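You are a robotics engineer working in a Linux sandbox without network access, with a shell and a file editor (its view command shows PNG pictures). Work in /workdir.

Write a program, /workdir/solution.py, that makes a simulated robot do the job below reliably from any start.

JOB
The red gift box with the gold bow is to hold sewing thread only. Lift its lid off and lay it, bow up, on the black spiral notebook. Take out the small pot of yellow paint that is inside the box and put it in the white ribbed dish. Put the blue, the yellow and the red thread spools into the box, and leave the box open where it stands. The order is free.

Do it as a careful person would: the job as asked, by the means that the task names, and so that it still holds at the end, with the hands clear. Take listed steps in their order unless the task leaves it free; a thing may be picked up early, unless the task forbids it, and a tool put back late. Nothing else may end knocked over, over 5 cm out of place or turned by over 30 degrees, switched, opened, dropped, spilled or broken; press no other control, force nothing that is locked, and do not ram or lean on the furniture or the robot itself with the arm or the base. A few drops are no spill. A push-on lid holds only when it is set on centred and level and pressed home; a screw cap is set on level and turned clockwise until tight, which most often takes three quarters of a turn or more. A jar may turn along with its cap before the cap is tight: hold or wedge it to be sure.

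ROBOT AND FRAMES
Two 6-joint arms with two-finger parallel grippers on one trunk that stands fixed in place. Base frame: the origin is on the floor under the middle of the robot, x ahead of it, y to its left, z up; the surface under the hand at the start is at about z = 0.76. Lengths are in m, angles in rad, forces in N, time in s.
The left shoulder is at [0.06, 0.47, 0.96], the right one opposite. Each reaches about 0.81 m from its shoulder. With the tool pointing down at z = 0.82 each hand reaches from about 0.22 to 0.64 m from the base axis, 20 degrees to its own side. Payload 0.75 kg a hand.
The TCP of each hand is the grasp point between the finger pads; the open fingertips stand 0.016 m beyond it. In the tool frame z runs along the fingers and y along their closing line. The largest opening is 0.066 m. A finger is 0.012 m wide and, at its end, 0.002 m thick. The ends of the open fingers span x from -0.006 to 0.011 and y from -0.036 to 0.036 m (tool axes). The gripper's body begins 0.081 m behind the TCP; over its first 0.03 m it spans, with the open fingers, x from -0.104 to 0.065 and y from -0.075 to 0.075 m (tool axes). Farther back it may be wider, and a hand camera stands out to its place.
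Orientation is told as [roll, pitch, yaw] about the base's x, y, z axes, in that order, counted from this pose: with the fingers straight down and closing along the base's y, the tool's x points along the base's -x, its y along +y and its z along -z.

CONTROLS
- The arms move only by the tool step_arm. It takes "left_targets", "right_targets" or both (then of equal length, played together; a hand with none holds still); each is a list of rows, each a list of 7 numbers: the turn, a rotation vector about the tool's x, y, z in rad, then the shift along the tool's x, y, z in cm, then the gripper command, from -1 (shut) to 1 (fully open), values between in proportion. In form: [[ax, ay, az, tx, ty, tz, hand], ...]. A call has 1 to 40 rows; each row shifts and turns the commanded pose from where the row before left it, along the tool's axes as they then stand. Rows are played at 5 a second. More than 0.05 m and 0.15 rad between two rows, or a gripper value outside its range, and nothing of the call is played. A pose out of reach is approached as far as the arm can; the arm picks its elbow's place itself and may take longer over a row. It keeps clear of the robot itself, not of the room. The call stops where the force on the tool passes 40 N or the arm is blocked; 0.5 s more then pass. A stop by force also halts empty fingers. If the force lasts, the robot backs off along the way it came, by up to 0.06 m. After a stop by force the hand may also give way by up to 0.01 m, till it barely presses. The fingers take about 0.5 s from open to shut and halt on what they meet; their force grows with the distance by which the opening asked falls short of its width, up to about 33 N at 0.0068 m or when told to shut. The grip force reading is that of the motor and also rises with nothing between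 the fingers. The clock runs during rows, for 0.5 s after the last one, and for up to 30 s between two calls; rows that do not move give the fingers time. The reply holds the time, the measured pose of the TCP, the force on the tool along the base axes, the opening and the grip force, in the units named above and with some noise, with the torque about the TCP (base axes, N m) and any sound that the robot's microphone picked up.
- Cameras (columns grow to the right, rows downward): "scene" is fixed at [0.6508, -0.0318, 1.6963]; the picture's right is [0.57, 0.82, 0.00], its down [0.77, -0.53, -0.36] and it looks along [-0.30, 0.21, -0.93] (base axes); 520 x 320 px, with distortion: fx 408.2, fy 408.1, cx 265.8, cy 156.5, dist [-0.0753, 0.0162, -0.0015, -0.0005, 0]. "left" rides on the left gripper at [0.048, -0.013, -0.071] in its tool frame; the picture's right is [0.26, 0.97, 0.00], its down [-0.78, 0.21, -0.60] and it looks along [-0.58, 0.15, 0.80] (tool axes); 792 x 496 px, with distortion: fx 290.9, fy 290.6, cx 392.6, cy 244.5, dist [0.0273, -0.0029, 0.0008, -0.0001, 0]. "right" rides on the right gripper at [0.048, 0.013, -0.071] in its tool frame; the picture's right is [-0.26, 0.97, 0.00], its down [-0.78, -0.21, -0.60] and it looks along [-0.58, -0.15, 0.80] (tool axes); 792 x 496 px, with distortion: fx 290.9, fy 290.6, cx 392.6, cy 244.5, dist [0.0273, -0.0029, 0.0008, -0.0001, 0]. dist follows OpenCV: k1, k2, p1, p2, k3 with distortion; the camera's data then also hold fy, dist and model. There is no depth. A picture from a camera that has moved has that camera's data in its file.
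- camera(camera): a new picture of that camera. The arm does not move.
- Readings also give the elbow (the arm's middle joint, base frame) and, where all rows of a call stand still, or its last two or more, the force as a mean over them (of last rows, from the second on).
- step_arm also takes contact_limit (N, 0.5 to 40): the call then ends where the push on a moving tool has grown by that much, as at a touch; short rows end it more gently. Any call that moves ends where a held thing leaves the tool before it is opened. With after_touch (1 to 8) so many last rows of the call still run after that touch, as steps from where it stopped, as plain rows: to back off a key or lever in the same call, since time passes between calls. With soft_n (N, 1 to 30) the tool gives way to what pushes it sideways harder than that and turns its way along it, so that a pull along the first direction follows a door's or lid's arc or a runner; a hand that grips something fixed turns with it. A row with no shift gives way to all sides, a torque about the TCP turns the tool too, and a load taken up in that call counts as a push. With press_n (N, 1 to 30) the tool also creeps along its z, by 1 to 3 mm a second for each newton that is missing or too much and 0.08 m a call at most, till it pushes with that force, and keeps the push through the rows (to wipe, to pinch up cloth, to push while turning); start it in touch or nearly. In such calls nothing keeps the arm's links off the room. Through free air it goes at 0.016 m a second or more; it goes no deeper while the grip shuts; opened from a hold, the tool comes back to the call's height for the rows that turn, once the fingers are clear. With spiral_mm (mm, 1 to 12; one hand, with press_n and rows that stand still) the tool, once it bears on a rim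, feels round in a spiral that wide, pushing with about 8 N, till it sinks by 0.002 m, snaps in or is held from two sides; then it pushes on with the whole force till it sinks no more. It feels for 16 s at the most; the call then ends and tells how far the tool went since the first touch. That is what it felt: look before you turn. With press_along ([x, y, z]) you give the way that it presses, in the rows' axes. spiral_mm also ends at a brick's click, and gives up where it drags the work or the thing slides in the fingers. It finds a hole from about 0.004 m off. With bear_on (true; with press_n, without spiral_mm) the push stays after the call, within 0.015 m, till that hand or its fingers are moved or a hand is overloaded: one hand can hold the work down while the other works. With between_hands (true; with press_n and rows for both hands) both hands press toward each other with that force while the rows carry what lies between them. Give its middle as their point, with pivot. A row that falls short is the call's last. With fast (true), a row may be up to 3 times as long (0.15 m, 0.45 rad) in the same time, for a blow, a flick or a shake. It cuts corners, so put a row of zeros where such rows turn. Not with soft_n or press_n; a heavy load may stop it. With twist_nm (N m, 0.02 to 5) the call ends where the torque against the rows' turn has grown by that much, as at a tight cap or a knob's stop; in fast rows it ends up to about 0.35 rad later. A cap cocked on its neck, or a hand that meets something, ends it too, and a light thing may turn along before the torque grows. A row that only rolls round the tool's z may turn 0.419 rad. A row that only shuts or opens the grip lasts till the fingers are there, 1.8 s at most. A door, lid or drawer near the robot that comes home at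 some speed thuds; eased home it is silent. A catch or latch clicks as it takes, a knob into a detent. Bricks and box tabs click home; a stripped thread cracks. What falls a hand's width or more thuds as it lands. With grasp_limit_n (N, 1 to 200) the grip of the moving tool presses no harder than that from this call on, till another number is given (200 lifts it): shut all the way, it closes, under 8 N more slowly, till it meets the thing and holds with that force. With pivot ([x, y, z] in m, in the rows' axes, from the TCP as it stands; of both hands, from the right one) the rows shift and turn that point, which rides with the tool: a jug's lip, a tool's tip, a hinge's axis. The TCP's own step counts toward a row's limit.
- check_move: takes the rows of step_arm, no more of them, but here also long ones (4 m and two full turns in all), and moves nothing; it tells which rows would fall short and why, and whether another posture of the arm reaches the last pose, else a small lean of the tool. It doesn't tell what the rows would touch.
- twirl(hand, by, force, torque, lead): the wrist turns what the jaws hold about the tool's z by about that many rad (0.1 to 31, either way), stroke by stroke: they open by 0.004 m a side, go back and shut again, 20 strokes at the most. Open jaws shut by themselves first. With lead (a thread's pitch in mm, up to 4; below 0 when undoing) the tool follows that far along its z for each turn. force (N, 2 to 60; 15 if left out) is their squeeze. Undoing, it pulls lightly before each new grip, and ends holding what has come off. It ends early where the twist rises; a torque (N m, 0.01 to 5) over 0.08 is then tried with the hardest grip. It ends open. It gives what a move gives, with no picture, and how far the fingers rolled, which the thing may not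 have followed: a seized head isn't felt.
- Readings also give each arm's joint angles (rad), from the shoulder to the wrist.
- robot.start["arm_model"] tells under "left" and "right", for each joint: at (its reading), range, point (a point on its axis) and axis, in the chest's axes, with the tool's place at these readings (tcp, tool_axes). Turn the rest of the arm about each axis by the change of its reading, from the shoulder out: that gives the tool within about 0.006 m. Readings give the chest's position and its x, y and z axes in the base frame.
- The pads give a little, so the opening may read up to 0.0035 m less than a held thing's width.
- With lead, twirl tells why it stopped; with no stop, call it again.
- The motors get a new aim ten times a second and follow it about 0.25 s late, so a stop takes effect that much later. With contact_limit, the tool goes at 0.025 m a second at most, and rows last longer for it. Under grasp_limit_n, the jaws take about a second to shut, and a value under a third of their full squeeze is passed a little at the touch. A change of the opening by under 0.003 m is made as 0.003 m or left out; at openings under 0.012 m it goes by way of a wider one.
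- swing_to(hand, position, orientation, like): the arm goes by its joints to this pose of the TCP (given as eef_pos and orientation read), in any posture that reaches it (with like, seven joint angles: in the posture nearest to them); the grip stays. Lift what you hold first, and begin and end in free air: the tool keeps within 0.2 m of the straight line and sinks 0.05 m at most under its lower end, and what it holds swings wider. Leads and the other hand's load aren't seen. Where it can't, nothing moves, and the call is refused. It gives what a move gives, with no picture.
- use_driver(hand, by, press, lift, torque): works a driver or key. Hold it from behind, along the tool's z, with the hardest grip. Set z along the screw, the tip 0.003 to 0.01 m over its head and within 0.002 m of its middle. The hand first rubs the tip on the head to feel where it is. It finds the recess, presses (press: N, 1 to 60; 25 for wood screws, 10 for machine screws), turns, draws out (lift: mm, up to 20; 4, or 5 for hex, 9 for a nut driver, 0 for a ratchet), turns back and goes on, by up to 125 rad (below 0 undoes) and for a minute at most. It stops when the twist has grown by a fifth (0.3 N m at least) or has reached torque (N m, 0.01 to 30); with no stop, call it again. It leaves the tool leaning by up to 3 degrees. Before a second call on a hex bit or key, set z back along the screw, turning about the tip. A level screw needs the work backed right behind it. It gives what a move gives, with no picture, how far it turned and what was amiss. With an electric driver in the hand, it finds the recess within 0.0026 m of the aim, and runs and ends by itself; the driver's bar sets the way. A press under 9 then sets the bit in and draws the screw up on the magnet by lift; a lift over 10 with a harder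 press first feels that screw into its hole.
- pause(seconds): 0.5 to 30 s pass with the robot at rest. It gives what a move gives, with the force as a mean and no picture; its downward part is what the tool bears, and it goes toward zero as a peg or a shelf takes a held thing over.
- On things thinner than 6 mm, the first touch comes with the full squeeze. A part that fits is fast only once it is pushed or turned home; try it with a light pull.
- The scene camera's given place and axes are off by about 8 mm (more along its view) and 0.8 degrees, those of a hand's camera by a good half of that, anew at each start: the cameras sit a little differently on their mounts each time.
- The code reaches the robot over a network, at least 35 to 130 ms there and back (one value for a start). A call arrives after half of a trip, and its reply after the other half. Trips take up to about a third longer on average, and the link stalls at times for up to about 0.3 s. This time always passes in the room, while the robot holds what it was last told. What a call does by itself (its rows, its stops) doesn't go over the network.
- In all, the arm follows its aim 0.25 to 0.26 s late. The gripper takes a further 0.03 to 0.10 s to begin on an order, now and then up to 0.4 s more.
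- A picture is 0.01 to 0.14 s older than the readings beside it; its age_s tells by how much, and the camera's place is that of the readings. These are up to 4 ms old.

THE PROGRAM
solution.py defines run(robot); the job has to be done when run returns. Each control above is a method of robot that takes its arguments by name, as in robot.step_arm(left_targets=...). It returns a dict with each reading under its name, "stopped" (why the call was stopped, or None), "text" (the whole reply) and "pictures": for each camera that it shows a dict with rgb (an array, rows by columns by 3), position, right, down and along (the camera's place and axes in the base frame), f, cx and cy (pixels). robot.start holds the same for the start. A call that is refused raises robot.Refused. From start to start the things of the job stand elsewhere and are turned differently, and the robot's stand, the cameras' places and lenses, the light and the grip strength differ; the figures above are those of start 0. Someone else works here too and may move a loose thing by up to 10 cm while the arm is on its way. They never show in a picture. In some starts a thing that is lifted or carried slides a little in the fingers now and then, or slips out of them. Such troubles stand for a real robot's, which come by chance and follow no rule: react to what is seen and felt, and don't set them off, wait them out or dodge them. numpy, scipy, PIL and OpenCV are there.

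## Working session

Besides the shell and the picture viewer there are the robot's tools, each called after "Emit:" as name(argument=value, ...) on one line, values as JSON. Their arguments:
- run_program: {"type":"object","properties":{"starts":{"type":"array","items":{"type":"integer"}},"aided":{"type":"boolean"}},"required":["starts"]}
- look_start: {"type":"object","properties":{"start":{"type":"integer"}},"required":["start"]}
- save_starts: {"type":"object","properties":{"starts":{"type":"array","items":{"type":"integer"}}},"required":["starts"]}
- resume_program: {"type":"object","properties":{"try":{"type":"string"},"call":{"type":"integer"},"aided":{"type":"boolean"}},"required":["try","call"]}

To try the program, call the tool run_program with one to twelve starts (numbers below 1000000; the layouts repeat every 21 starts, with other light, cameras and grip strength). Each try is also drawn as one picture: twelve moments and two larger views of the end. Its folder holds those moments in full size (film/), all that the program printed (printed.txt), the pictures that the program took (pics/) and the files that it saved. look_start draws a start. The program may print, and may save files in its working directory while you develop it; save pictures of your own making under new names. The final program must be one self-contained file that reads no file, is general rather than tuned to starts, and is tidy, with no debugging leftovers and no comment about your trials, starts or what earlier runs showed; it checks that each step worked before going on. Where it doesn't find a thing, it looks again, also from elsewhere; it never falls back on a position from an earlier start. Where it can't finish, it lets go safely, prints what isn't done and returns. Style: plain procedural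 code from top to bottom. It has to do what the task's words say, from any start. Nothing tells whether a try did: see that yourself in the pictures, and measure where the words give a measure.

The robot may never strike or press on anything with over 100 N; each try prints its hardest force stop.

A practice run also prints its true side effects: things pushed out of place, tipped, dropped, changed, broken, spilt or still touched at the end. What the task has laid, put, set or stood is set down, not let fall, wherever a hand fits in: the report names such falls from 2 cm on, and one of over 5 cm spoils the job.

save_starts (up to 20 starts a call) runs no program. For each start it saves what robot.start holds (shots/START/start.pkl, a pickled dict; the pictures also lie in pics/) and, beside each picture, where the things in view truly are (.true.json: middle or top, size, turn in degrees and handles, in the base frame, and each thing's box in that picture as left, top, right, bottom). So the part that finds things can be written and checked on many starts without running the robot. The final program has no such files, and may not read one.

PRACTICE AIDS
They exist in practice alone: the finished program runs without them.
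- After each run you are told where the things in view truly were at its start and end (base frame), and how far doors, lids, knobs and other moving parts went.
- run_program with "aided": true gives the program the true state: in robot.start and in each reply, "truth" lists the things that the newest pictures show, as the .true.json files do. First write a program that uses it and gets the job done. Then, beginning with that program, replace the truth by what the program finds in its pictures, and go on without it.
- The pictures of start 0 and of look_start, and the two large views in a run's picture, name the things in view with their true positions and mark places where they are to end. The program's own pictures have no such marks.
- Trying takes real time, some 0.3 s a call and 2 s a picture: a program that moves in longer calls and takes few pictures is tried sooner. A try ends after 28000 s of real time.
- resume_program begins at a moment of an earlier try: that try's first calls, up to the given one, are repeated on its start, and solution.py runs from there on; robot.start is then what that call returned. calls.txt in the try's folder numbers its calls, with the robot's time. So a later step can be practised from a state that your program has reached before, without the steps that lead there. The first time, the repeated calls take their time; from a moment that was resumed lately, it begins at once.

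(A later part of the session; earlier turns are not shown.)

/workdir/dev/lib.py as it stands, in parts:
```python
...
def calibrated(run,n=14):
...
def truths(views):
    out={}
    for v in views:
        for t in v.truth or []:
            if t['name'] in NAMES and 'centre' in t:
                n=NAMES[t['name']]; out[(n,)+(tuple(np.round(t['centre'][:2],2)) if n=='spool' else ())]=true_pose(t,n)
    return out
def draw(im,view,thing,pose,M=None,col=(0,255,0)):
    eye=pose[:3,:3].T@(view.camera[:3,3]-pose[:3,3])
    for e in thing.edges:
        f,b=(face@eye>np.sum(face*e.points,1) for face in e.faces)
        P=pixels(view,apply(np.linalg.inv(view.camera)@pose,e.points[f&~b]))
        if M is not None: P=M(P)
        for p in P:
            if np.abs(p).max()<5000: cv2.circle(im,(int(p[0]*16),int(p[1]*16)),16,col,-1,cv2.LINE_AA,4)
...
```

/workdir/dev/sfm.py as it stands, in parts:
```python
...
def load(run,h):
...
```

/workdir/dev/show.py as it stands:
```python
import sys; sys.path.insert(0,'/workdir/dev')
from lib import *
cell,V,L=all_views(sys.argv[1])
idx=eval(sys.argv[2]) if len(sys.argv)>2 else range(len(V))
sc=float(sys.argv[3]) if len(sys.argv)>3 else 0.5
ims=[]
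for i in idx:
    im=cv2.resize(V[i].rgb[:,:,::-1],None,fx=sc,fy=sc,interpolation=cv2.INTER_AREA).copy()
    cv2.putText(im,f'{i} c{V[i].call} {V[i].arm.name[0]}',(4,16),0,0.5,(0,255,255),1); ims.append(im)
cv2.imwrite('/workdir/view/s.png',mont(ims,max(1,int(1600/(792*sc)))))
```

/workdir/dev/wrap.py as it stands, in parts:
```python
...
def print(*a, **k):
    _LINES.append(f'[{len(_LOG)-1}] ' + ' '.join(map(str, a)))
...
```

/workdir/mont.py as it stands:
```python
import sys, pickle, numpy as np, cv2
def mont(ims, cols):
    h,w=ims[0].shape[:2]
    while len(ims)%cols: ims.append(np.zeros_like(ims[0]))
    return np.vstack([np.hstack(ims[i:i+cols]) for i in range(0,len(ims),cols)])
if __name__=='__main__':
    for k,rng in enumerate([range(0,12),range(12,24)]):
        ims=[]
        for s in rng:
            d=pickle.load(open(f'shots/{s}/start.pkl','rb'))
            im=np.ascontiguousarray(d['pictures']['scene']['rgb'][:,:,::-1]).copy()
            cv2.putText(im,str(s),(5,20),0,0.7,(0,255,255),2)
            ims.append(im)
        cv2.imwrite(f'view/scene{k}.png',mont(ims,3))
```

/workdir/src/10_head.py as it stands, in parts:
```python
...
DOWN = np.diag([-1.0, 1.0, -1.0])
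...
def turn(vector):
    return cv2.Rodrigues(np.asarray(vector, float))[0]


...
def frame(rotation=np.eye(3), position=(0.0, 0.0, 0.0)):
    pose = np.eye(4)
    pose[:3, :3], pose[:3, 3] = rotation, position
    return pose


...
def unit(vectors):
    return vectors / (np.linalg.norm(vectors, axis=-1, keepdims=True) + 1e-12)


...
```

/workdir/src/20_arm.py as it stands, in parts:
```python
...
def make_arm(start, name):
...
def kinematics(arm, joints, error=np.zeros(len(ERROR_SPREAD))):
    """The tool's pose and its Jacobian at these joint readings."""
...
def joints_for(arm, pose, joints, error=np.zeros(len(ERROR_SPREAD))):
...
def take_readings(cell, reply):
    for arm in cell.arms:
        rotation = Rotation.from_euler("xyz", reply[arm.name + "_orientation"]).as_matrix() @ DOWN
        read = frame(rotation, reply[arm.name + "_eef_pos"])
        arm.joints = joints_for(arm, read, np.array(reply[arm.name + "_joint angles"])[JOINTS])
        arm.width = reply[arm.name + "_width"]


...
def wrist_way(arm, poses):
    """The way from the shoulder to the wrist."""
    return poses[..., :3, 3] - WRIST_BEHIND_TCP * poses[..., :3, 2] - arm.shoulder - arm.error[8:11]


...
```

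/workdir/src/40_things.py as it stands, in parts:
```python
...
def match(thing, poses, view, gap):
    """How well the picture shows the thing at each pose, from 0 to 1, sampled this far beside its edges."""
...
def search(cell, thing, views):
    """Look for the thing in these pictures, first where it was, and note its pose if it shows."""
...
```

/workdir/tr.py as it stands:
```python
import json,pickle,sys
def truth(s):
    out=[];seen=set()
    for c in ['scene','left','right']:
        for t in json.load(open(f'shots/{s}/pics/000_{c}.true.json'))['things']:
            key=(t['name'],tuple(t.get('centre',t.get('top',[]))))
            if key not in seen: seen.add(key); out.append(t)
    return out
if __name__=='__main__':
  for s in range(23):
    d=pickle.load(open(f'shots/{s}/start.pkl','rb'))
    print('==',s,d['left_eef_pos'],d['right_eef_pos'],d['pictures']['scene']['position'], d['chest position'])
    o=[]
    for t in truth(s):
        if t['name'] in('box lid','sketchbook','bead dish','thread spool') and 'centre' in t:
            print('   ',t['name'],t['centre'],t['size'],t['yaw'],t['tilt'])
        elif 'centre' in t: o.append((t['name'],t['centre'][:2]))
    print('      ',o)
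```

```bash
cd /workdir; cut -c1-150 runs/010_start0/notes.txt | head -120
```

```text
[30]  . search lid 6 14 [0.4969 0.0958 0.8451] tilt 1 sure 0.73
[30]  . search blue spool 6 14 [ 0.4008 -0.1224  0.7808] tilt 0 sure 0.68
[30]  . search yellow spool 6 14 [ 0.4113 -0.0274  0.7826] tilt 0 sure 0.65
[30]  . search red spool 6 14 [0.3815 0.124  0.7791] tilt 0 sure 0.80
[30]  . search notebook 6 14 [0.5007 0.2843 0.7631] tilt 0 sure 0.73
[30]  . search dish 6 14 [ 0.5494 -0.0442  0.7828] tilt 0 sure 0.89
[30]  . plan lid left home 0.004 tilt 3 hold 0.0270
[32]  . glance lid [ 2.1 -5.   0.1] sure 0.17
[32] the lid is not where it was
[38]  . search lid 1 3 [0.4996 0.0956 0.8455] tilt 1 sure 0.75
[38]  . plan lid left home 0.004 tilt -0 hold 0.0270
[40]  . glance lid [-0.5 -2.4 -0.2] sure 0.45
[48]  . glance lid [-2.3 -4.  -3.1] sure 0.38
[53]  . at grasp [0.3 0.2 0.5] [-0.1 -0.1  0. ]
[54]  . width 0.0156
[59]  . load lid [-1.6  1.7 -7. ] [ 0.2 -6.2  0. ] sure 0.19 -> 0.36 w 0.0154
[62]  . load lid [ 3.2  0.4 -9.3] [ 2.8 -3.5  3.4] sure 0.09 -> 0.40 w 0.0154
[67]  . at place [ 2.1 -0.1 10.7] [-0.2 -0.5  0. ] True
[78]  . search lid 1 3 [0.5032 0.2754 0.7875] tilt 4 sure 0.61
[78]  . search notebook 1 3 [0.5004 0.285  0.7655] tilt 0 sure 0.56
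[84]  . search box 1 3 [0.496  0.0945 0.8093] tilt 0 sure 0.84
[84]  . search pot 1 3 [0.4931 0.0962 0.7895] tilt 0 sure 0.42
[84]  . plan pot left spare 0.004 tilt -0 hold 0.0090
[87]  . glance pot [-1.5 -0.6  1.5] sure 0.32
[95]  . glance pot [ 0.1 -0.8 -0.9] sure 0.51
[99]  . at grasp [ 1.6 -0.7  0.8] [-0.1  0.1  0.2]
[100]  . width 0.0386
[105]  . load pot [-2.8 -1.5  2.6] [ 0.8  0.4 -0. ] sure 0.26 -> 0.46 w 0.0386
[111]  . load pot [-1.1  0.1 13.2] [-0.1 -0.3 -0.3] sure 0.06 -> 0.47 w 0.0386
[117]  . at place [-0.3 -0.7  0.4] [-0.3 -0.   0. ] False
[128]  . search pot 1 3 [0.3459 0.0056 0.783 ] tilt 0 sure 0.53
[128]  . plan pot right home 0.004 tilt 18 hold 0.0125
[132]  . glance pot [-0.1 -1.2  0.2] sure 0.57
[140]  . glance pot [-0.4  0.8  0.7] sure 0.59
[144]  . at grasp [ 0.4 -0.7  0.4] [ 0.3 -0.4 -0. ]
[145]  . width 0.0394
[150]  . load pot [-0.1 -1.2  1.7] [-0.2 -0.2  0.1] sure 0.47 -> 0.72 w 0.0394
[155]  . load pot [-0.  -0.1 -0.9] [-0.4  0.4 -0.3] sure 0.50 -> 0.52 w 0.0394
[155]  . glance dish [-0.3  0.2  0. ] sure 0.86
[162]  . at place [1.5 0.2 1.5] [ 0.3 -0.6 -0.2] True
[167] the right arm stopped: stopped in row 5 (right hand): the force on the tool passed its limit at 40 N (the readings are from after the stop); the
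[172] the left arm stopped: stopped in row 3 (left hand): the force on the tool passed its limit at 40 N (the readings are from after the stop); the c
[179]  . search pot 1 3 [ 0.5505 -0.045   0.7911] tilt 0 sure 0.61
[179]  . plan pot right home 0.004 tilt 18 hold 0.0160
[183]  . glance pot [-0.9  1.1  0.1] sure 0.58
[191]  . glance pot [ 0.3 -1.4  0.3] sure 0.71
[193] something is in the way down to the pot
[202] the left arm stopped: stopped in row 2 (left hand): the force on the tool passed its limit at 40 N (the readings are from after the stop); the c
[207] the left arm stopped: stopped in row 3 (left hand): the force on the tool passed its limit at 40 N (the readings are from after the stop); the c
[207]  . plan blue spool right spare 0.004 tilt -0 hold 0.0040
[211]  . glance blue spool [-0.3 -0.3  0.7] sure 0.49
[219]  . glance blue spool [ 0.4 -1.3 -0.3] sure 0.54
[223]  . at grasp [-1.3 -1.  -2. ] [-0.3  0.3 -0.2]
[224]  . width 0.0217
[229]  . load blue spool [-2.2  0.6 -0.4] [-0.2 -3.4 -0.1] sure 0.66 -> 0.70 w 0.0217
[233]  . load blue spool [-2.6  0.7  0.3] [-0.1 -3.4 -0. ] sure 0.67 -> 0.70 w 0.0217
[240]  . at place [0.6 2.1 0.5] [ 0.5 -0.1  0.3] False
[252]  . search blue spool 1 3 [0.3543 0.0198 0.7798] tilt 0 sure 0.59
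[252]  . plan blue spool left home 0.004 tilt -0 hold 0.0040
[255]  . glance blue spool [-0.4 -0.5 -0.9] sure 0.45
[263]  . glance blue spool [1.3 0.3 0.1] sure 0.59
[267]  . at grasp [-0.   1.4 -1.1] [ 0.5  0.1 -0.2]
[268]  . width 0.021
[273]  . load blue spool [ 0.   0.1 -1.6] [-0.3  0.1 -0.8] sure 0.52 -> 0.68 w 0.021
[279]  . load blue spool [-0.6 -0.3 -0.7] [-0.8 -1.4 -1.7] sure 0.65 -> 0.67 w 0.021
[279]  . glance box [-2.5  0.7 -0.1] sure 0.79
[280] the left arm stopped: stopped in row 2 (left hand): the force on the tool passed its limit at 40 N (the readings are from after the stop); the c
[285]  . load blue spool [-1.9  1.1  3.9] [-0.   2.3 -0.7] sure 0.52 -> 0.66 w 0.021
[287]  . at place [ 0.  -1.5 51.4] [-0.5 -0.3  0.3] False
[287] something is in the way down for the blue spool
[303]  . search blue spool 1 3 [ 0.337  -0.0091  0.7992] tilt 1 sure 0.34
[303]  . search blue spool 6 3 [ 0.3367 -0.0147  0.7807] tilt 0 sure 0.57
[303]  . plan blue spool left home 0.004 tilt -0 hold 0.0040
[306]  . glance blue spool [-1.1 -0.2 -0.5] sure 0.37
[314]  . glance blue spool [ 1.3 -0.3 -0. ] sure 0.54
[318]  . at grasp [-0.8  0.1 -2.1] [ 0.   0.4 -0.1]
[319]  . width 0.0209
[324]  . load blue spool [-5.7  0.7  5.3] [ 0.9  1.1 -0. ] sure 0.12 -> 0.56 w 0.0203
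[330]  . load blue spool [ 2.5 -1.6 -6. ] [ 1.1 -4.1  0.5] sure 0.47 -> 0.62 w 0.0203
[330]  . glance box [-1.5  0.1 -0.2] sure 0.80
[332]  . load blue spool [-0.   0.1  0.3] [-0.5 -0.1 -0.1] sure 0.65 -> 0.68 w 0.0203
[332]  . glance box [ 4.1 -0.5  0.3] sure 0.85
[333] the left arm stopped: stopped in row 2 (left hand): the force on the tool passed its limit at 40 N (the readings are from after the stop); the c
[337]  . load blue spool [-2.4  0.3  0.8] [ 0.4  1.8 -0.1] sure 0.21 -> 0.63 w 0.0194
[343]  . at place [-1.   0.2 -3. ] [ 0.1  0.4 -0. ] False
[354]  . search blue spool 1 3 [0.3404 0.0016 0.78  ] tilt 0 sure 0.59
[354]  . plan blue spool left home 0.004 tilt -0 hold 0.0040
[357]  . glance blue spool [-1.3  0.4 -0.6] sure 0.46
[365]  . glance blue spool [ 1.3 -1.2  0.1] sure 0.56
[369]  . at grasp [ 0.5  1.3 -0.9] [ 0.2 -0.1 -0. ]
[370]  . width 0.0208
[375]  . load blue spool [-1.4  1.2  3.5] [ 1.   2.3 -0.5] sure 0.54 -> 0.60 w 0.0208
[381]  . load blue spool [ 0.7  0.2 -1.5] [-0.7 -0.1 -0.9] sure 0.59 -> 0.65 w 0.0208
[381]  . glance box [ 0.6 -0.1 -0.2] sure 0.80
[387]  . at place [-0.5  0.7 -2.2] [ 0.   0.1 -0. ] True
[393] the left arm stopped: stopped in row 4 (left hand): the force on the tool passed its limit at 40 N (the readings are from after the stop); the c
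[401]  . search blue spool 1 3 [0.5115 0.0941 0.7848] tilt 0 sure 0.53
[401]  . plan blue spool left home 0.004 tilt -0 hold 0.0040
[404]  . glance blue spool [-1.4  0.5  0.2] sure 0.40
[412]  . glance blue spool [ 1.2  0.2 -0.4] sure 0.56
[416]  . at grasp [-1.7  1.5 -6.8] [ 0.1  0.4 -0.3]
[417]  . width 0.0194
[417] the fingers did not close on the blue spool
[428]  . search blue spool 1 3 [0.5236 0.0855 0.8102] tilt 0 sure 0.14
[428]  . search blue spool 6 3 [0.4744 0.175  0.7897] tilt 0 sure 0.23
[428]  . search blue spool 6 3 [0.5478 0.4087 0.7823] tilt 90 sure 0.27
[458]  . search blue spool 1 14 [0.4776 0.0889 0.7846] tilt 0 sure 0.08
[458]  . search blue spool 6 14 [0.3813 0.1238 0.7803] tilt 0 sure 0.22
[458]  . search blue spool 6 14 [0.3805 0.149  0.7974] tilt 90 sure 0.38
[488]  . search blue spool 1 14 [0.4996 0.11   0.7809] tilt 0 sure 0.09
[488]  . search blue spool 6 14 [0.3802 0.125  0.7836] tilt 0 sure 0.35
[488]  . search blue spool 6 14 [0.2506 0.0992 0.7771] tilt 90 sure 0.52
[488]  . plan blue spool left spare 0.004 tilt -36 hold 0.0040
[491]  . glance blue spool [-1.4 -1.4 -0.4] sure 0.61
[499]  . glance blue spool [ 1.8 -1.4  0.4] sure 0.41
[501] something is in the way down to the blue spool
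[505]  . plan yellow spool left home 0.004 tilt 6 hold 0.0040
[508]  . glance yellow spool [-1.3  2.1  0.7] sure 0.53
[509] the left arm stopped: stopped in row 2 (left hand): the force on the tool passed its limit at 40 N (the readings are from after the stop); the c
[512] the left arm stopped: stopped in row 3 (left hand): the force on the tool passed its limit at 40 N (the readings are from after the stop); the c
```

```bash
cd /workdir && cat > dev/f.py <<'E'
import sys; sys.path.insert(0,'/workdir/dev')
from lib import *
L=pickle.load(open(f'/workdir/runs/{sys.argv[1]}/log.pkl','rb'))
for i in eval(sys.argv[2]):
    n,a,d=L[i]
    if n!='step_arm': continue
    h='left' if 'left_targets' in a else 'right'; R=np.array(a[h+'_targets']); arm=make_arm(L[0][2],h)
    P=frame(Rotation.from_euler("xyz", d[h+"_orientation"]).as_matrix() @ DOWN, d[h+'_eef_pos'])
    print(i,h[0],len(R),'row0',np.round(R[0,3:6],1),'pos',d[h+'_eef_pos'],'F',d[h+'_ft_force'],'reach %.3f'%np.linalg.norm(wrist_way(arm,P)),'J',np.round(d[h+'_joint angles'],2)[[0,1,3,4,5]],'STOP' if d['stopped'] else '')
E
python dev/f.py 010_start0 "[*range(162,174),*range(197,208),*range(278,282),*range(391,396),*range(507,513)]"
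```

```text
162 r 2 row0 [-0.4  0.3 -1.1] pos [0.5508, -0.0429, 0.8151] F [6.2, 4.7, 1.1] reach 0.587 J [0.71 1.05 0.7  0.03 1.06] 
163 r 3 row0 [0. 0. 0.] pos [0.5487, -0.0432, 0.8147] F [1.9, 1.2, 0.9] reach 0.587 J [0.71 1.05 0.7  0.03 1.07] 
164 r 3 row0 [-0.9  0.1 -1.7] pos [0.5493, -0.0427, 0.8256] F [-11.9, -10.9, -3.4] reach 0.589 J [0.71 1.05 0.66 0.03 1.11] 
165 r 3 row0 [ 0.4 -0.  -0.1] pos [0.5454, -0.0457, 0.8225] F [29.8, 24.6, -3.9] reach 0.587 J [0.71 1.04 0.7  0.03 1.1 ] 
166 r 6 row0 [-0.8  0.1 -1. ] pos [0.5488, -0.0429, 0.8557] F [0.8, 0.4, -7.6] reach 0.592 J [0.71 1.02 0.63 0.03 1.18] 
167 r 5 row0 [-0.7  0.1 -2.3] pos [0.5486, -0.0424, 0.9553] F [-22.2, -20.9, -6.9] reach 0.597 J [0.71 0.9  0.54 0.03 1.29] STOP
168 r 13 row0 [ 3.2 -0.8 -2.1] pos [0.2623, -0.3956, 1.0272] F [12.2, 6.2, 4.1] reach 0.343 J [ 0.31 -0.47  2.13  0.04  1.48] 
169 l 23 row0 [-2.1 -2.3  0.8] pos [0.5244, 0.0382, 0.9342] F [-12.6, 12.5, -1.1] reach 0.601 J [0.73 0.97 0.45 0.05 1.44] 
171 l 2 row0 [-0.8  0.5 -3.1] pos [0.5242, 0.0371, 0.943] F [22.8, -20.5, 2.9] reach 0.597 J [0.73 0.92 0.54 0.06 1.37] 
172 l 12 row0 [-0.2 -0.4 -0.1] pos [0.5207, 0.0353, 0.9446] F [-22.4, 19.9, -7.6] reach 0.596 J [0.74 0.9  0.55 0.04 1.36] STOP
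173 l 5 row0 [-0.2  0.  -0.7] pos [0.5196, 0.0353, 0.9526] F [-22.4, 19.5, -7.6] reach 0.598 J [0.74 0.9  0.52 0.06 1.39] 
197 r 4 row0 [-0.8 -0.  -2.2] pos [0.5515, -0.0449, 0.9465] F [27.8, 24.0, 2.5] reach 0.596 J [0.7  0.91 0.56 0.04 1.27] 
198 r 2 row0 [ 0.  -0.   0.5] pos [0.5522, -0.0454, 0.9566] F [-19.7, -14.6, -7.0] reach 0.598 J [0.7  0.9  0.53 0.03 1.3 ] 
199 r 13 row0 [ 2.8 -0.6 -3.1] pos [0.2586, -0.3946, 1.033] F [11.5, 5.4, 4.8] reach 0.343 J [ 0.3  -0.5   2.14  0.06  1.48] 
200 l 23 row0 [-2.  -2.5  0.7] pos [0.519, 0.031, 0.9392] F [-24.9, 23.5, -6.5] reach 0.601 J [0.74 0.96 0.45 0.06 1.43] 
202 l 2 row0 [-0.6  0.5 -2.6] pos [0.5178, 0.0311, 0.9438] F [-22.7, 19.6, -6.7] reach 0.597 J [0.74 0.91 0.54 0.06 1.37] STOP
203 l 2 row0 [-0.3  0.2 -0.9] pos [0.5178, 0.031, 0.9451] F [12.0, -11.4, 1.9] reach 0.597 J [0.74 0.91 0.53 0.06 1.38] 
204 l 5 row0 [ 0.6  0.2 -0.1] pos [0.5187, 0.0366, 0.9374] F [28.9, -25.7, 4.1] reach 0.596 J [0.74 0.91 0.56 0.05 1.37] 
206 l 2 row0 [-0.3  0.2 -0.7] pos [0.5192, 0.0364, 0.9517] F [-14.3, 12.3, -9.0] reach 0.599 J [0.74 0.91 0.51 0.05 1.41] 
207 l 12 row0 [-0.5 -0.4 -0.4] pos [0.5165, 0.0325, 0.9509] F [0.5, -1.8, 2.3] reach 0.598 J [0.75 0.91 0.52 0.03 1.4 ] STOP
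278 l 11 row0 [-1.5  2.   2. ] pos [0.5163, 0.0889, 0.9124] F [-25.3, 20.5, -3.1] reach 0.600 J [ 0.7   0.98  0.48 -0.01  1.61] 
280 l 2 row0 [-0.5  0.7 -1.6] pos [0.5226, 0.0941, 0.9062] F [-1.6, 2.6, -0.7] reach 0.598 J [ 0.69  0.97  0.52 -0.03  1.57] STOP
281 l 3 row0 [-0.  -0.  -0.4] pos [0.5212, 0.0944, 0.9026] F [24.7, -21.4, 2.1] reach 0.597 J [ 0.69  0.97  0.54 -0.03  1.57] 
391 l 4 row0 [-0.3 -0.2 -1.2] pos [0.5148, 0.0942, 0.8284] F [-0.2, -0.3, -8.8] reach 0.595 J [ 0.7   1.08  0.57 -0.03  1.51] 
392 l 6 row0 [-0.1  0.2 -2.4] pos [0.5157, 0.0975, 0.9571] F [30.3, -24.9, 7.0] reach 0.598 J [ 0.7   0.88  0.53 -0.04  1.61] 
393 l 18 row0 [0.2 0.4 0.4] pos [0.5138, 0.106, 0.9431] F [-25.7, 21.6, -7.6] reach 0.593 J [ 0.68  0.86  0.6  -0.02  1.59] STOP
394 l 2 row0 [ 0.  -0.   0.3] pos [0.5136, 0.1053, 0.9423] F [-13.6, 11.8, -2.9] reach 0.595 J [ 0.69  0.88  0.57 -0.02  1.61] 
395 l 2 row0 [ 0.  0. -0.] pos [0.5136, 0.1052, 0.9427] F [-28.0, 22.8, -8.6] reach 0.597 J [ 0.69  0.9   0.53 -0.02  1.65] 
507 l 6 row0 [ 0.5 -0.2  2.7] pos [0.4133, -0.0237, 0.8965] F [6.2, -8.2, 4.6] reach 0.598 J [0.94 0.99 0.51 0.01 1.52] 
509 l 2 row0 [-0.7 -0.1 -2.1] pos [0.4106, -0.0261, 0.8958] F [-12.2, 16.8, -2.2] reach 0.597 J [0.95 0.98 0.53 0.02 1.5 ] STOP
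510 l 3 row0 [-0.1  0.  -0.3] pos [0.4087, -0.0234, 0.8883] F [18.1, -25.6, 0.2] reach 0.596 J [0.95 0.98 0.56 0.02 1.49] 
511 l 5 row0 [-0.2  0.1 -0.4] pos [0.4102, -0.0249, 0.9114] F [-3.5, 4.8, -8.1] reach 0.597 J [0.95 0.95 0.54 0.02 1.51] 
512 l 3 row0 [-0.4  0.1 -2.3] pos [0.4093, -0.0256, 0.9514] F [-8.1, 9.6, -4.6] reach 0.595 J [0.95 0.87 0.57 0.02 1.49] STOP
```

```bash
cd /workdir && cat > dev/f2.py <<'E'
import sys; sys.path.insert(0,'/workdir/dev')
from lib import *
bins=[0.5,0.54,0.56,0.57,0.58,0.585,0.59,0.595,0.61]
print(bins)
for run in sorted(glob.glob('/workdir/runs/'+sys.argv[1]+'/log.pkl')):
  L=pickle.load(open(run,'rb'))
  if not isinstance(L[0],tuple) or L[0][0]!='start': continue
  for h in('left','right'):
    arm=make_arm(L[0][2],h); D=[]
    for n,a,d in L:
        if n=='step_arm' and h+'_targets' in a:
            P=frame(Rotation.from_euler("xyz", d[h+"_orientation"]).as_matrix() @ DOWN, d[h+'_eef_pos'])
            w=wrist_way(arm,P); D.append((np.linalg.norm(w),np.linalg.norm(d[h+'_ft_force']),abs(np.dot(unit(w),d[h+'_ft_force']))))
    D=np.array(D); k=np.digitize(D[:,0],bins)
    tq=D[:,2]*0.303*np.sqrt(1-np.minimum(D[:,0]/0.606,1)**2)
    print(run.split('/')[-2],h[0],[int(D[k==b,1].max()) if (k==b).any() else 0 for b in range(len(bins))],'torque',np.round(np.sort(tq)[-3:],1))
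E
python dev/f2.py '0[01][089]*'; python dev/show.py 010_start0 "[14,18,19,20,21,28,29,30,31,35,36,37,38,42,43,44]" 0.5
```

```text
[0.5, 0.54, 0.56, 0.57, 0.58, 0.585, 0.59, 0.595, 0.61]
008_start2 l [15, 21, 26, 0, 0, 0, 30, 0, 0] torque [3.  3.2 3.2]
008_start2 r [17, 21, 16, 0, 0, 0, 0, 33, 0] torque [3.3 3.4 3.6]
009_start1 l [17, 23, 14, 8, 27, 33, 33, 0, 32] torque [3.3 3.4 3.5]
009_start1 r [17, 23, 26, 0, 27, 28, 30, 0, 0] torque [3.3 3.3 3.4]
009_start11 l [15, 19, 10, 18, 29, 32, 30, 31, 0] torque [3.  3.  3.1]
009_start11 r [17, 23, 27, 0, 28, 30, 31, 0, 0] torque [3.4 3.4 3.4]
009_start12 l [16, 25, 25, 30, 29, 33, 30, 31, 0] torque [3.2 3.3 3.4]
009_start12 r [16, 20, 12, 0, 26, 0, 30, 0, 0] torque [2.9 3.  3.2]
009_start17 l [15, 13, 23, 10, 6, 27, 26, 28, 0] torque [2.7 2.9 3. ]
009_start17 r [17, 15, 21, 0, 0, 32, 0, 34, 7] torque [3.  3.2 3.4]
009_start19 l [18, 23, 26, 9, 33, 30, 33, 32, 0] torque [3.2 3.3 3.4]
009_start19 r [17, 22, 25, 0, 26, 30, 0, 29, 0] torque [3.1 3.4 3.5]
009_start8 l [19, 24, 29, 29, 32, 36, 0, 35, 0] torque [3.5 3.6 3.8]
009_start8 r [14, 23, 26, 0, 19, 26, 31, 0, 0] torque [3.  3.1 3.4]
010_start0 l [20, 27, 29, 31, 33, 38, 38, 36, 39] torque [3.8 3.8 4. ]
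010_start0 r [18, 25, 29, 25, 32, 32, 39, 39, 36] torque [3.5 3.6 3.7]
```

View /workdir/view/s.png

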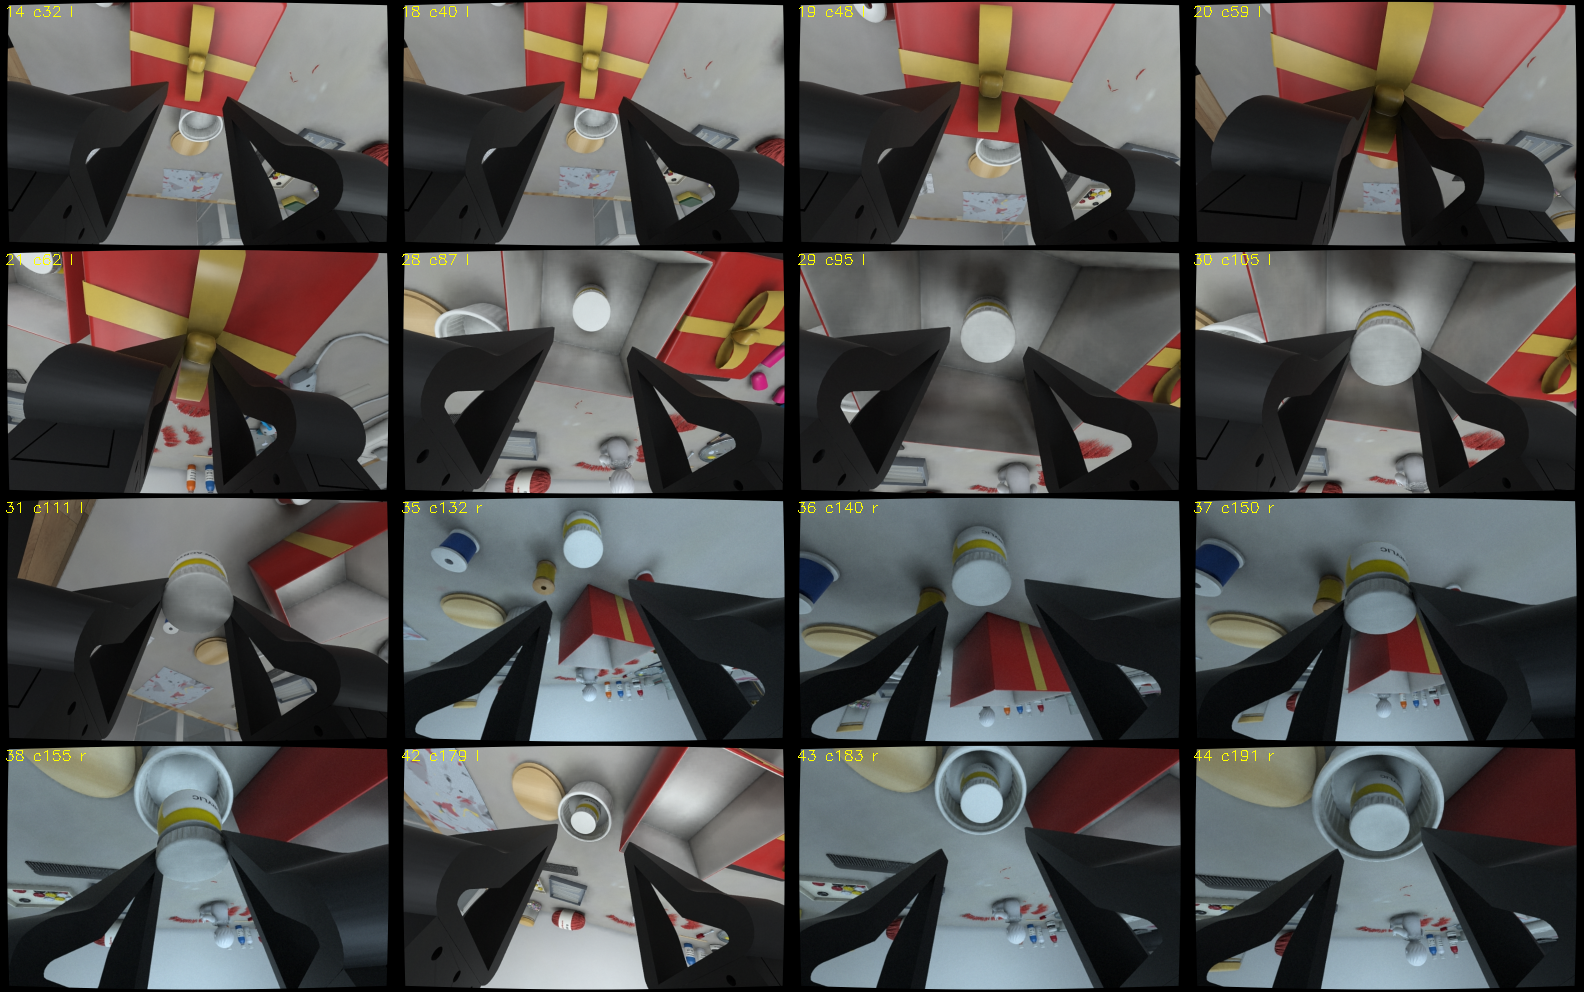

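```bash
cd /workdir && cat > dev/lag.py <<'E'
import sys; sys.path.insert(0,'/workdir/dev')
from lib import *
def lags(run):
    L=pickle.load(open(f'/workdir/runs/{run}/log.pkl','rb')); out=[]
    cell=SimpleNamespace(arms=[make_arm(L[0][2],h) for h in('left','right')]); take_readings(cell,L[0][2])
    for a in cell.arms: a.cmd=kinematics(a,a.joints)[0]; a.qc=a.joints
    for i,(n,args,d) in enumerate(L):
        if n!='step_arm': continue
        a=cell.arms['right_targets' in args]; before=a.joints; R=np.array(args[a.name+'_targets']); take_readings(cell,d)
        for r in R: a.cmd=a.cmd@frame(turn(r[:3]),r[3:6]/100)
        flag=''
        if 'commanded pose is now' in d['text']: a.cmd=kinematics(a,a.joints)[0]; flag='RESET'
        elif 'reach' in d['text']: flag='REACH'
        qc=joints_for(a,a.cmd,a.joints)
        out.append(SimpleNamespace(i=i,arm=a,q=a.joints,dq=a.joints-before,dc=qc-a.qc,lag=qc-a.joints,flag=flag,n=len(R),rest=int(np.sum(np.all(R[:,:6]==0,1))),P=kinematics(a,a.joints)[0],text=d['text'])); a.qc=qc
    return out
if __name__=='__main__':
    np.set_printoptions(formatter={'float':lambda x:'%5.2f'%x})
    for o in lags(sys.argv[1]):
        if o.i in eval(sys.argv[2]): print(o.i,o.arm.name[0],o.n,o.rest,'z%.4f r%.3f'%(o.P[2,3],np.linalg.norm(wrist_way(o.arm,o.P))),'dcmd',np.degrees(o.dc[1:3]),'dq',np.degrees(o.dq[[0,1,2,4]]),'lag',np.degrees(o.lag),o.flag)
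E
python dev/lag.py 010_start0 "[*range(86,105),*range(131,150),*range(403,418)]"
```

```text
86 l 6 4 z0.8973 r0.591 dcmd [ 1.65  8.00] dq [-0.00  1.59  7.57 -7.15] lag [-0.12 -0.20  1.61 -0.07 -1.11 -0.03] 
88 l 2 1 z0.8932 r0.589 dcmd [-2.71  1.34] dq [-0.00 -0.15  1.07 -0.48] lag [ 0.19 -2.75  1.88  0.15 -1.30  0.52] 
89 l 2 1 z0.8834 r0.585 dcmd [-0.28  2.68] dq [ 0.10 -0.96  3.72 -3.33] lag [ 0.21 -2.07  0.85 -0.06 -0.83  0.45] 
90 l 3 1 z0.8674 r0.581 dcmd [ 3.28  1.64] dq [ 0.14  0.13  2.82 -3.72] lag [ 0.09  1.08 -0.33  0.31  0.07 -0.16] 
91 l 3 1 z0.8479 r0.580 dcmd [ 1.62  0.42] dq [ 0.02  1.81  0.27 -1.00] lag [-0.26  0.89 -0.19  0.09 -0.10 -0.53] 
92 l 2 1 z0.8399 r0.580 dcmd [ 0.23  0.89] dq [-0.25  0.82 -0.05 -0.64] lag [-0.15  0.30  0.75 -0.12 -0.79 -0.15] 
93 l 2 1 z0.8356 r0.579 dcmd [-1.87  1.31] dq [ 0.06  0.03  0.78 -1.00] lag [ 0.10 -1.60  1.29 -0.04 -1.06  0.41] 
94 l 2 2 z0.8356 r0.579 dcmd [-0.00  0.00] dq [ 0.01 -0.02  0.05 -0.02] lag [ 0.09 -1.57  1.25 -0.04 -1.03  0.40] 
96 l 2 1 z0.8309 r0.577 dcmd [ 0.78  0.52] dq [ 0.15 -0.06  1.03 -1.23] lag [ 0.03 -0.73  0.73  0.47 -0.65  0.00] 
97 l 3 1 z0.8218 r0.576 dcmd [ 1.96  0.38] dq [-0.05  0.59  0.62 -1.34] lag [-0.16  0.64  0.50  0.17 -0.66 -0.08] 
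98 l 2 1 z0.8091 r0.575 dcmd [ 1.05  0.23] dq [-0.10  0.88  0.77 -1.53] lag [-0.07  0.81 -0.05 -0.11 -0.15  0.18] 
99 l 2 1 z0.8069 r0.577 dcmd [ 0.46 -1.23] dq [ 0.00  0.93 -1.39  0.60] lag [ 0.22  0.35  0.12  0.18 -0.76 -0.07] 
100 l 3 3 z0.8065 r0.577 dcmd [ 0.00  0.00] dq [ 0.05  0.02  0.04 -0.38] lag [ 0.17  0.33  0.08  0.11 -0.38  0.06] 
101 l 3 1 z0.8083 r0.577 dcmd [-2.56 -0.48] dq [-0.02 -0.24  0.11  1.27] lag [ 0.19 -1.99 -0.51 -0.02 -0.02  0.09] 
102 l 4 1 z0.8279 r0.581 dcmd [-1.30 -1.39] dq [ 0.08 -0.66 -2.52  2.56] lag [ 0.14 -2.63  0.62 -0.15 -1.03 -0.04] 
103 l 4 1 z0.8452 r0.581 dcmd [-1.68 -0.33] dq [ 0.01 -1.64 -0.17  1.14] lag [-0.15 -2.68  0.45  0.12 -0.69 -0.33] 
104 l 2 1 z0.8525 r0.582 dcmd [-0.21 -0.80] dq [-0.10 -0.62 -0.21  0.53] lag [-0.13 -2.28 -0.14 -0.12 -0.07  0.14] 
131 r 6 4 z0.9013 r0.504 dcmd [ 0.82  7.97] dq [ 1.00  0.65  7.33 -9.46] lag [ 0.22  0.72  0.63 -0.07 -0.61  0.44] 
133 r 2 1 z0.9017 r0.515 dcmd [ 2.43 -5.16] dq [-0.96  2.18 -3.96  2.11] lag [-0.23  0.97 -0.57  0.23 -0.23 -0.42] 
134 r 3 1 z0.8795 r0.510 dcmd [ 1.74  2.26] dq [-0.40  1.71  1.66 -4.15] lag [-0.06  1.00  0.03 -0.18  0.00  0.06] 
135 r 3 1 z0.8599 r0.508 dcmd [ 1.49  1.19] dq [ 0.05  1.70  0.86 -1.98] lag [ 0.25  0.78  0.36 -0.40 -0.09  0.43] 
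136 r 3 1 z0.8468 r0.505 dcmd [ 0.88  1.07] dq [ 0.07  0.88  1.14 -1.99] lag [ 0.29  0.79  0.29 -0.64  0.01  0.80] 
137 r 2 1 z0.8385 r0.504 dcmd [ 0.71  0.32] dq [ 0.18  0.79  0.34 -0.97] lag [ 0.15  0.70  0.27 -0.04 -0.01  0.08] 
138 r 2 1 z0.8341 r0.503 dcmd [ 0.28  0.17] dq [-0.13  0.31  0.25 -0.47] lag [-0.06  0.67  0.19 -0.27 -0.09  0.28] 
139 r 2 2 z0.8338 r0.503 dcmd [-0.00  0.00] dq [ 0.02  0.05 -0.04  0.05] lag [-0.08  0.62  0.23 -0.13 -0.15  0.16] 
141 r 2 1 z0.8303 r0.503 dcmd [ 0.40 -0.14] dq [ 0.01  0.47 -0.13 -0.05] lag [ 0.15  0.54  0.22 -0.42 -0.70  0.76] 
142 r 3 1 z0.8187 r0.503 dcmd [ 1.18  0.66] dq [ 0.01  1.36  0.11 -2.17] lag [ 0.18  0.37  0.76 -0.13 -0.76  0.30] 
143 r 2 1 z0.8119 r0.501 dcmd [ 0.61  0.70] dq [ 0.05  0.45  0.61 -1.17] lag [ 0.16  0.53  0.85  0.02 -0.67  0.08] 
144 r 2 1 z0.8063 r0.499 dcmd [ 0.56  0.20] dq [ 0.01  0.24  0.84 -1.12] lag [ 0.05  0.84  0.20  0.17  0.04 -0.12] 
145 r 3 3 z0.8058 r0.499 dcmd [ 0.00 -0.00] dq [-0.02  0.07 -0.05  0.10] lag [ 0.07  0.78  0.25  0.14 -0.06 -0.08] 
146 r 3 1 z0.8081 r0.501 dcmd [-2.79 -1.10] dq [ 0.00 -0.08 -0.59  1.60] lag [ 0.05 -1.93 -0.27  0.13 -0.04 -0.31] 
147 r 4 1 z0.8281 r0.501 dcmd [-2.11 -0.12] dq [ 0.00 -2.12 -0.09  1.00] lag [ 0.02 -1.92 -0.30 -0.10  0.15 -0.05] 
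148 r 4 1 z0.8457 r0.502 dcmd [-1.61 -0.82] dq [-0.03 -1.85 -0.40  2.52] lag [ 0.00 -1.69 -0.73 -0.00  0.23 -0.19] 
149 r 2 1 z0.8504 r0.504 dcmd [-0.19 -0.70] dq [-0.01 -0.19 -0.64  0.82] lag [ 0.09 -1.68 -0.79 -0.04  0.16 -0.33] 
403 l 6 4 z0.9012 r0.597 dcmd [ 4.29  0.39] dq [-0.17  3.63  1.86 -3.09] lag [-0.14  0.90 -1.69 -0.17  1.29 -0.45] 
405 l 2 1 z0.9030 r0.598 dcmd [ 0.63 -1.62] dq [ 0.11  0.74 -1.84  2.63] lag [ 0.17  0.79 -1.47  0.02  1.15 -0.35] 
406 l 4 1 z0.8734 r0.598 dcmd [ 2.37  1.53] dq [ 0.19  2.56  0.66 -2.05] lag [ 0.08  0.60 -0.59 -0.21  0.20 -0.26] 
407 l 3 1 z0.8499 r0.594 dcmd [ 0.54  4.03] dq [ 0.00  0.40  3.70 -3.56] lag [-0.20  0.73 -0.26  0.03  0.58 -0.62] 
408 l 2 1 z0.8393 r0.593 dcmd [ 0.55  1.18] dq [-0.02  0.59  0.89 -1.36] lag [-0.26  0.70  0.03 -0.12  0.23 -0.63] 
409 l 2 1 z0.8287 r0.593 dcmd [ 0.32  1.12] dq [-0.05  0.84  0.37 -1.14] lag [-0.27  0.18  0.78  0.22 -0.15 -0.60] 
410 l 2 1 z0.8230 r0.591 dcmd [-1.46  1.02] dq [-0.01 -0.06  1.21 -1.04] lag [-0.26 -1.23  0.60 -0.02 -0.03 -0.48] 
411 l 2 2 z0.8232 r0.592 dcmd [ 0.00 -0.00] dq [-0.01  0.02 -0.09  0.06] lag [-0.26 -1.25  0.68 -0.02 -0.09 -0.47] 
413 l 2 1 z0.8243 r0.592 dcmd [ 1.52 -1.07] dq [-0.02  0.03 -0.27 -0.30] lag [-0.31  0.24 -0.12  0.01 -0.22 -0.64] 
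414 l 3 1 z0.8082 r0.590 dcmd [ 1.06  2.00] dq [-0.03  0.64  1.83 -2.32] lag [-0.33  0.65  0.04  0.06  0.22 -0.75] 
415 l 2 1 z0.8000 r0.591 dcmd [ 0.97 -1.20] dq [-0.05  1.47 -1.35 -0.04] lag [-0.29  0.15  0.19  0.14 -0.30 -0.77] 
416 l 2 1 z0.7889 r0.589 dcmd [-1.06  2.12] dq [-0.04 -0.05  2.25 -1.78] lag [-0.09 -0.85  0.06 -0.44  0.48 -0.40] 
417 l 3 3 z0.7887 r0.588 dcmd [-0.00  0.00] dq [-0.02 -0.00  0.05 -0.04] lag [-0.07 -0.85  0.01 -0.44  0.52 -0.38] 
```

```bash
cd /workdir && sed -i 's/^WRIST_REACH = .*/WRIST_REACH = 0.578/' src/10_head.py && (python dev/t4.py "[0,1,3]" > /tmp/a.txt &  python dev/t4.py "[17,6,20]" > /tmp/b.txt; wait; cat /tmp/a.txt /tmp/b.txt)
cat > dev/t6.py <<'E'
import sys,time; sys.path.insert(0,'/workdir/dev')
from lib import *
cell,V,L=calibrated('010_start0'); th=cell.things
T=truths(V[:14]); lid=th['lid']; lid.pose=T[('lid',)]; search(cell,lid,V[:14]); P=lid.pose; search(cell,lid,V[15:18]); P2=lid.pose
ims=[]
for i,p in ((14,P),(18,P2),(19,P2)):
    im=V[i].rgb[:,:,::-1].copy(); draw(im,V[i],lid,p); ims.append(im)
    print(i,[np.round(match(SimpleNamespace(edges=[e]),p[None],V[i],0.0018),2) for e in lid.edges])
ims.append(cv2.cvtColor(np.clip(np.nan_to_num(V[19].channels['red'])*250,0,255).astype(np.uint8),cv2.COLOR_GRAY2BGR))
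cv2.imwrite('/workdir/view/s.png',mont([m[:330] for m in ims],2))
E
python dev/t6.py
```

```text
0 12s pot l y -45 t  3 c5 R | pot r y  60 t 24 h12 c27>4.7 y40 [0 0] | blu r y  46 t -0 c18 R | blu l y -35 t -0 h4 c19>10.5 y-0 [0 0] | yel l y -89 t 12 h4 c17>6.1 y-0 [40  0] | red l y -25 t 12 h4 c18>6.1 y-90 [  0 -40]
1 10s pot l y -45 t  3 c5 R | pot r y  45 t 45 h16 c27>3.3 y40 [0 0] | blu r y  49 t -0 c16 R | blu l y -65 t -0 h4 c19>10.5 y-90 [ 0 16] | yel r y  40 t -0 c18 R | yel l y -55 t 12 h4 c18>6.3 y-0 [32  0] | red l y-128 t -0 h4 c18>6.0 y-0 [-32   0]
3 18s pot l y  -0 t 15 c4 R | pot r y  55 t 36 h16 c31>5.2 y40 [0 0] | blu r y  61 t 21 c17 R | blu l y -60 t  9 h4 c18>5.6 y-0 [-16   0] | yel r y  40 t -0 c18 R | yel l y -45 t 21 h8 c22>2.9 y-0 [32  8] | red l y -51 t -0 c18 R | red l y -60 t  9 h4 c18>0.6 y-90 [ 0 40]
17 12s pot l y -45 t  3 c5 R | pot l y -75 t 42 h16 c24>0.8 y-17 [0 0] | blu l y -60 t -0 h4 c18>10.5 y-0 [0 0] | yel l y -72 t 18 h8 c11>7.0 y-0 [40  0] | red l y -54 t 12 h4 c18>6.1 y-90 [  0 -40]
6 13s pot l y -45 t  3 c5 R | pot r y  55 t 33 h16 c25>5.2 y45 [0 0] | blu l y -37 t -0 h4 c18>9.0 y-0 [24  0] | yel l y -56 t  6 h4 c18>7.4 y-90 [  0 -32] | red l y  10 t -0 h4 c18>6.0 y-90 [ 0 32]
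20 15s pot l y -45 t  3 c5 R | pot r y  55 t 30 h16 c31>5.3 y43 [0 0] | blu r y  59 t -0 c18 R | blu l y -35 t -0 h4 c19>10.5 y-0 [0 0] | yel r y  46 t -0 c18 R | yel l y -55 t 12 h4 c18>6.1 y-0 [40  0] | red l y -61 t 12 h4 c18>6.1 y-90 [  0 -40]
 . search lid 1 14 [0.4977 0.0958 0.8454] tilt 1 sure 0.73
 . search lid 1 3 [0.4994 0.095  0.847 ] tilt 1 sure 0.65
14 [array([0.61]), array([0.55])]
18 [array([0.52]), array([0.49])]
19 [array([0.48]), array([0.44])]
```

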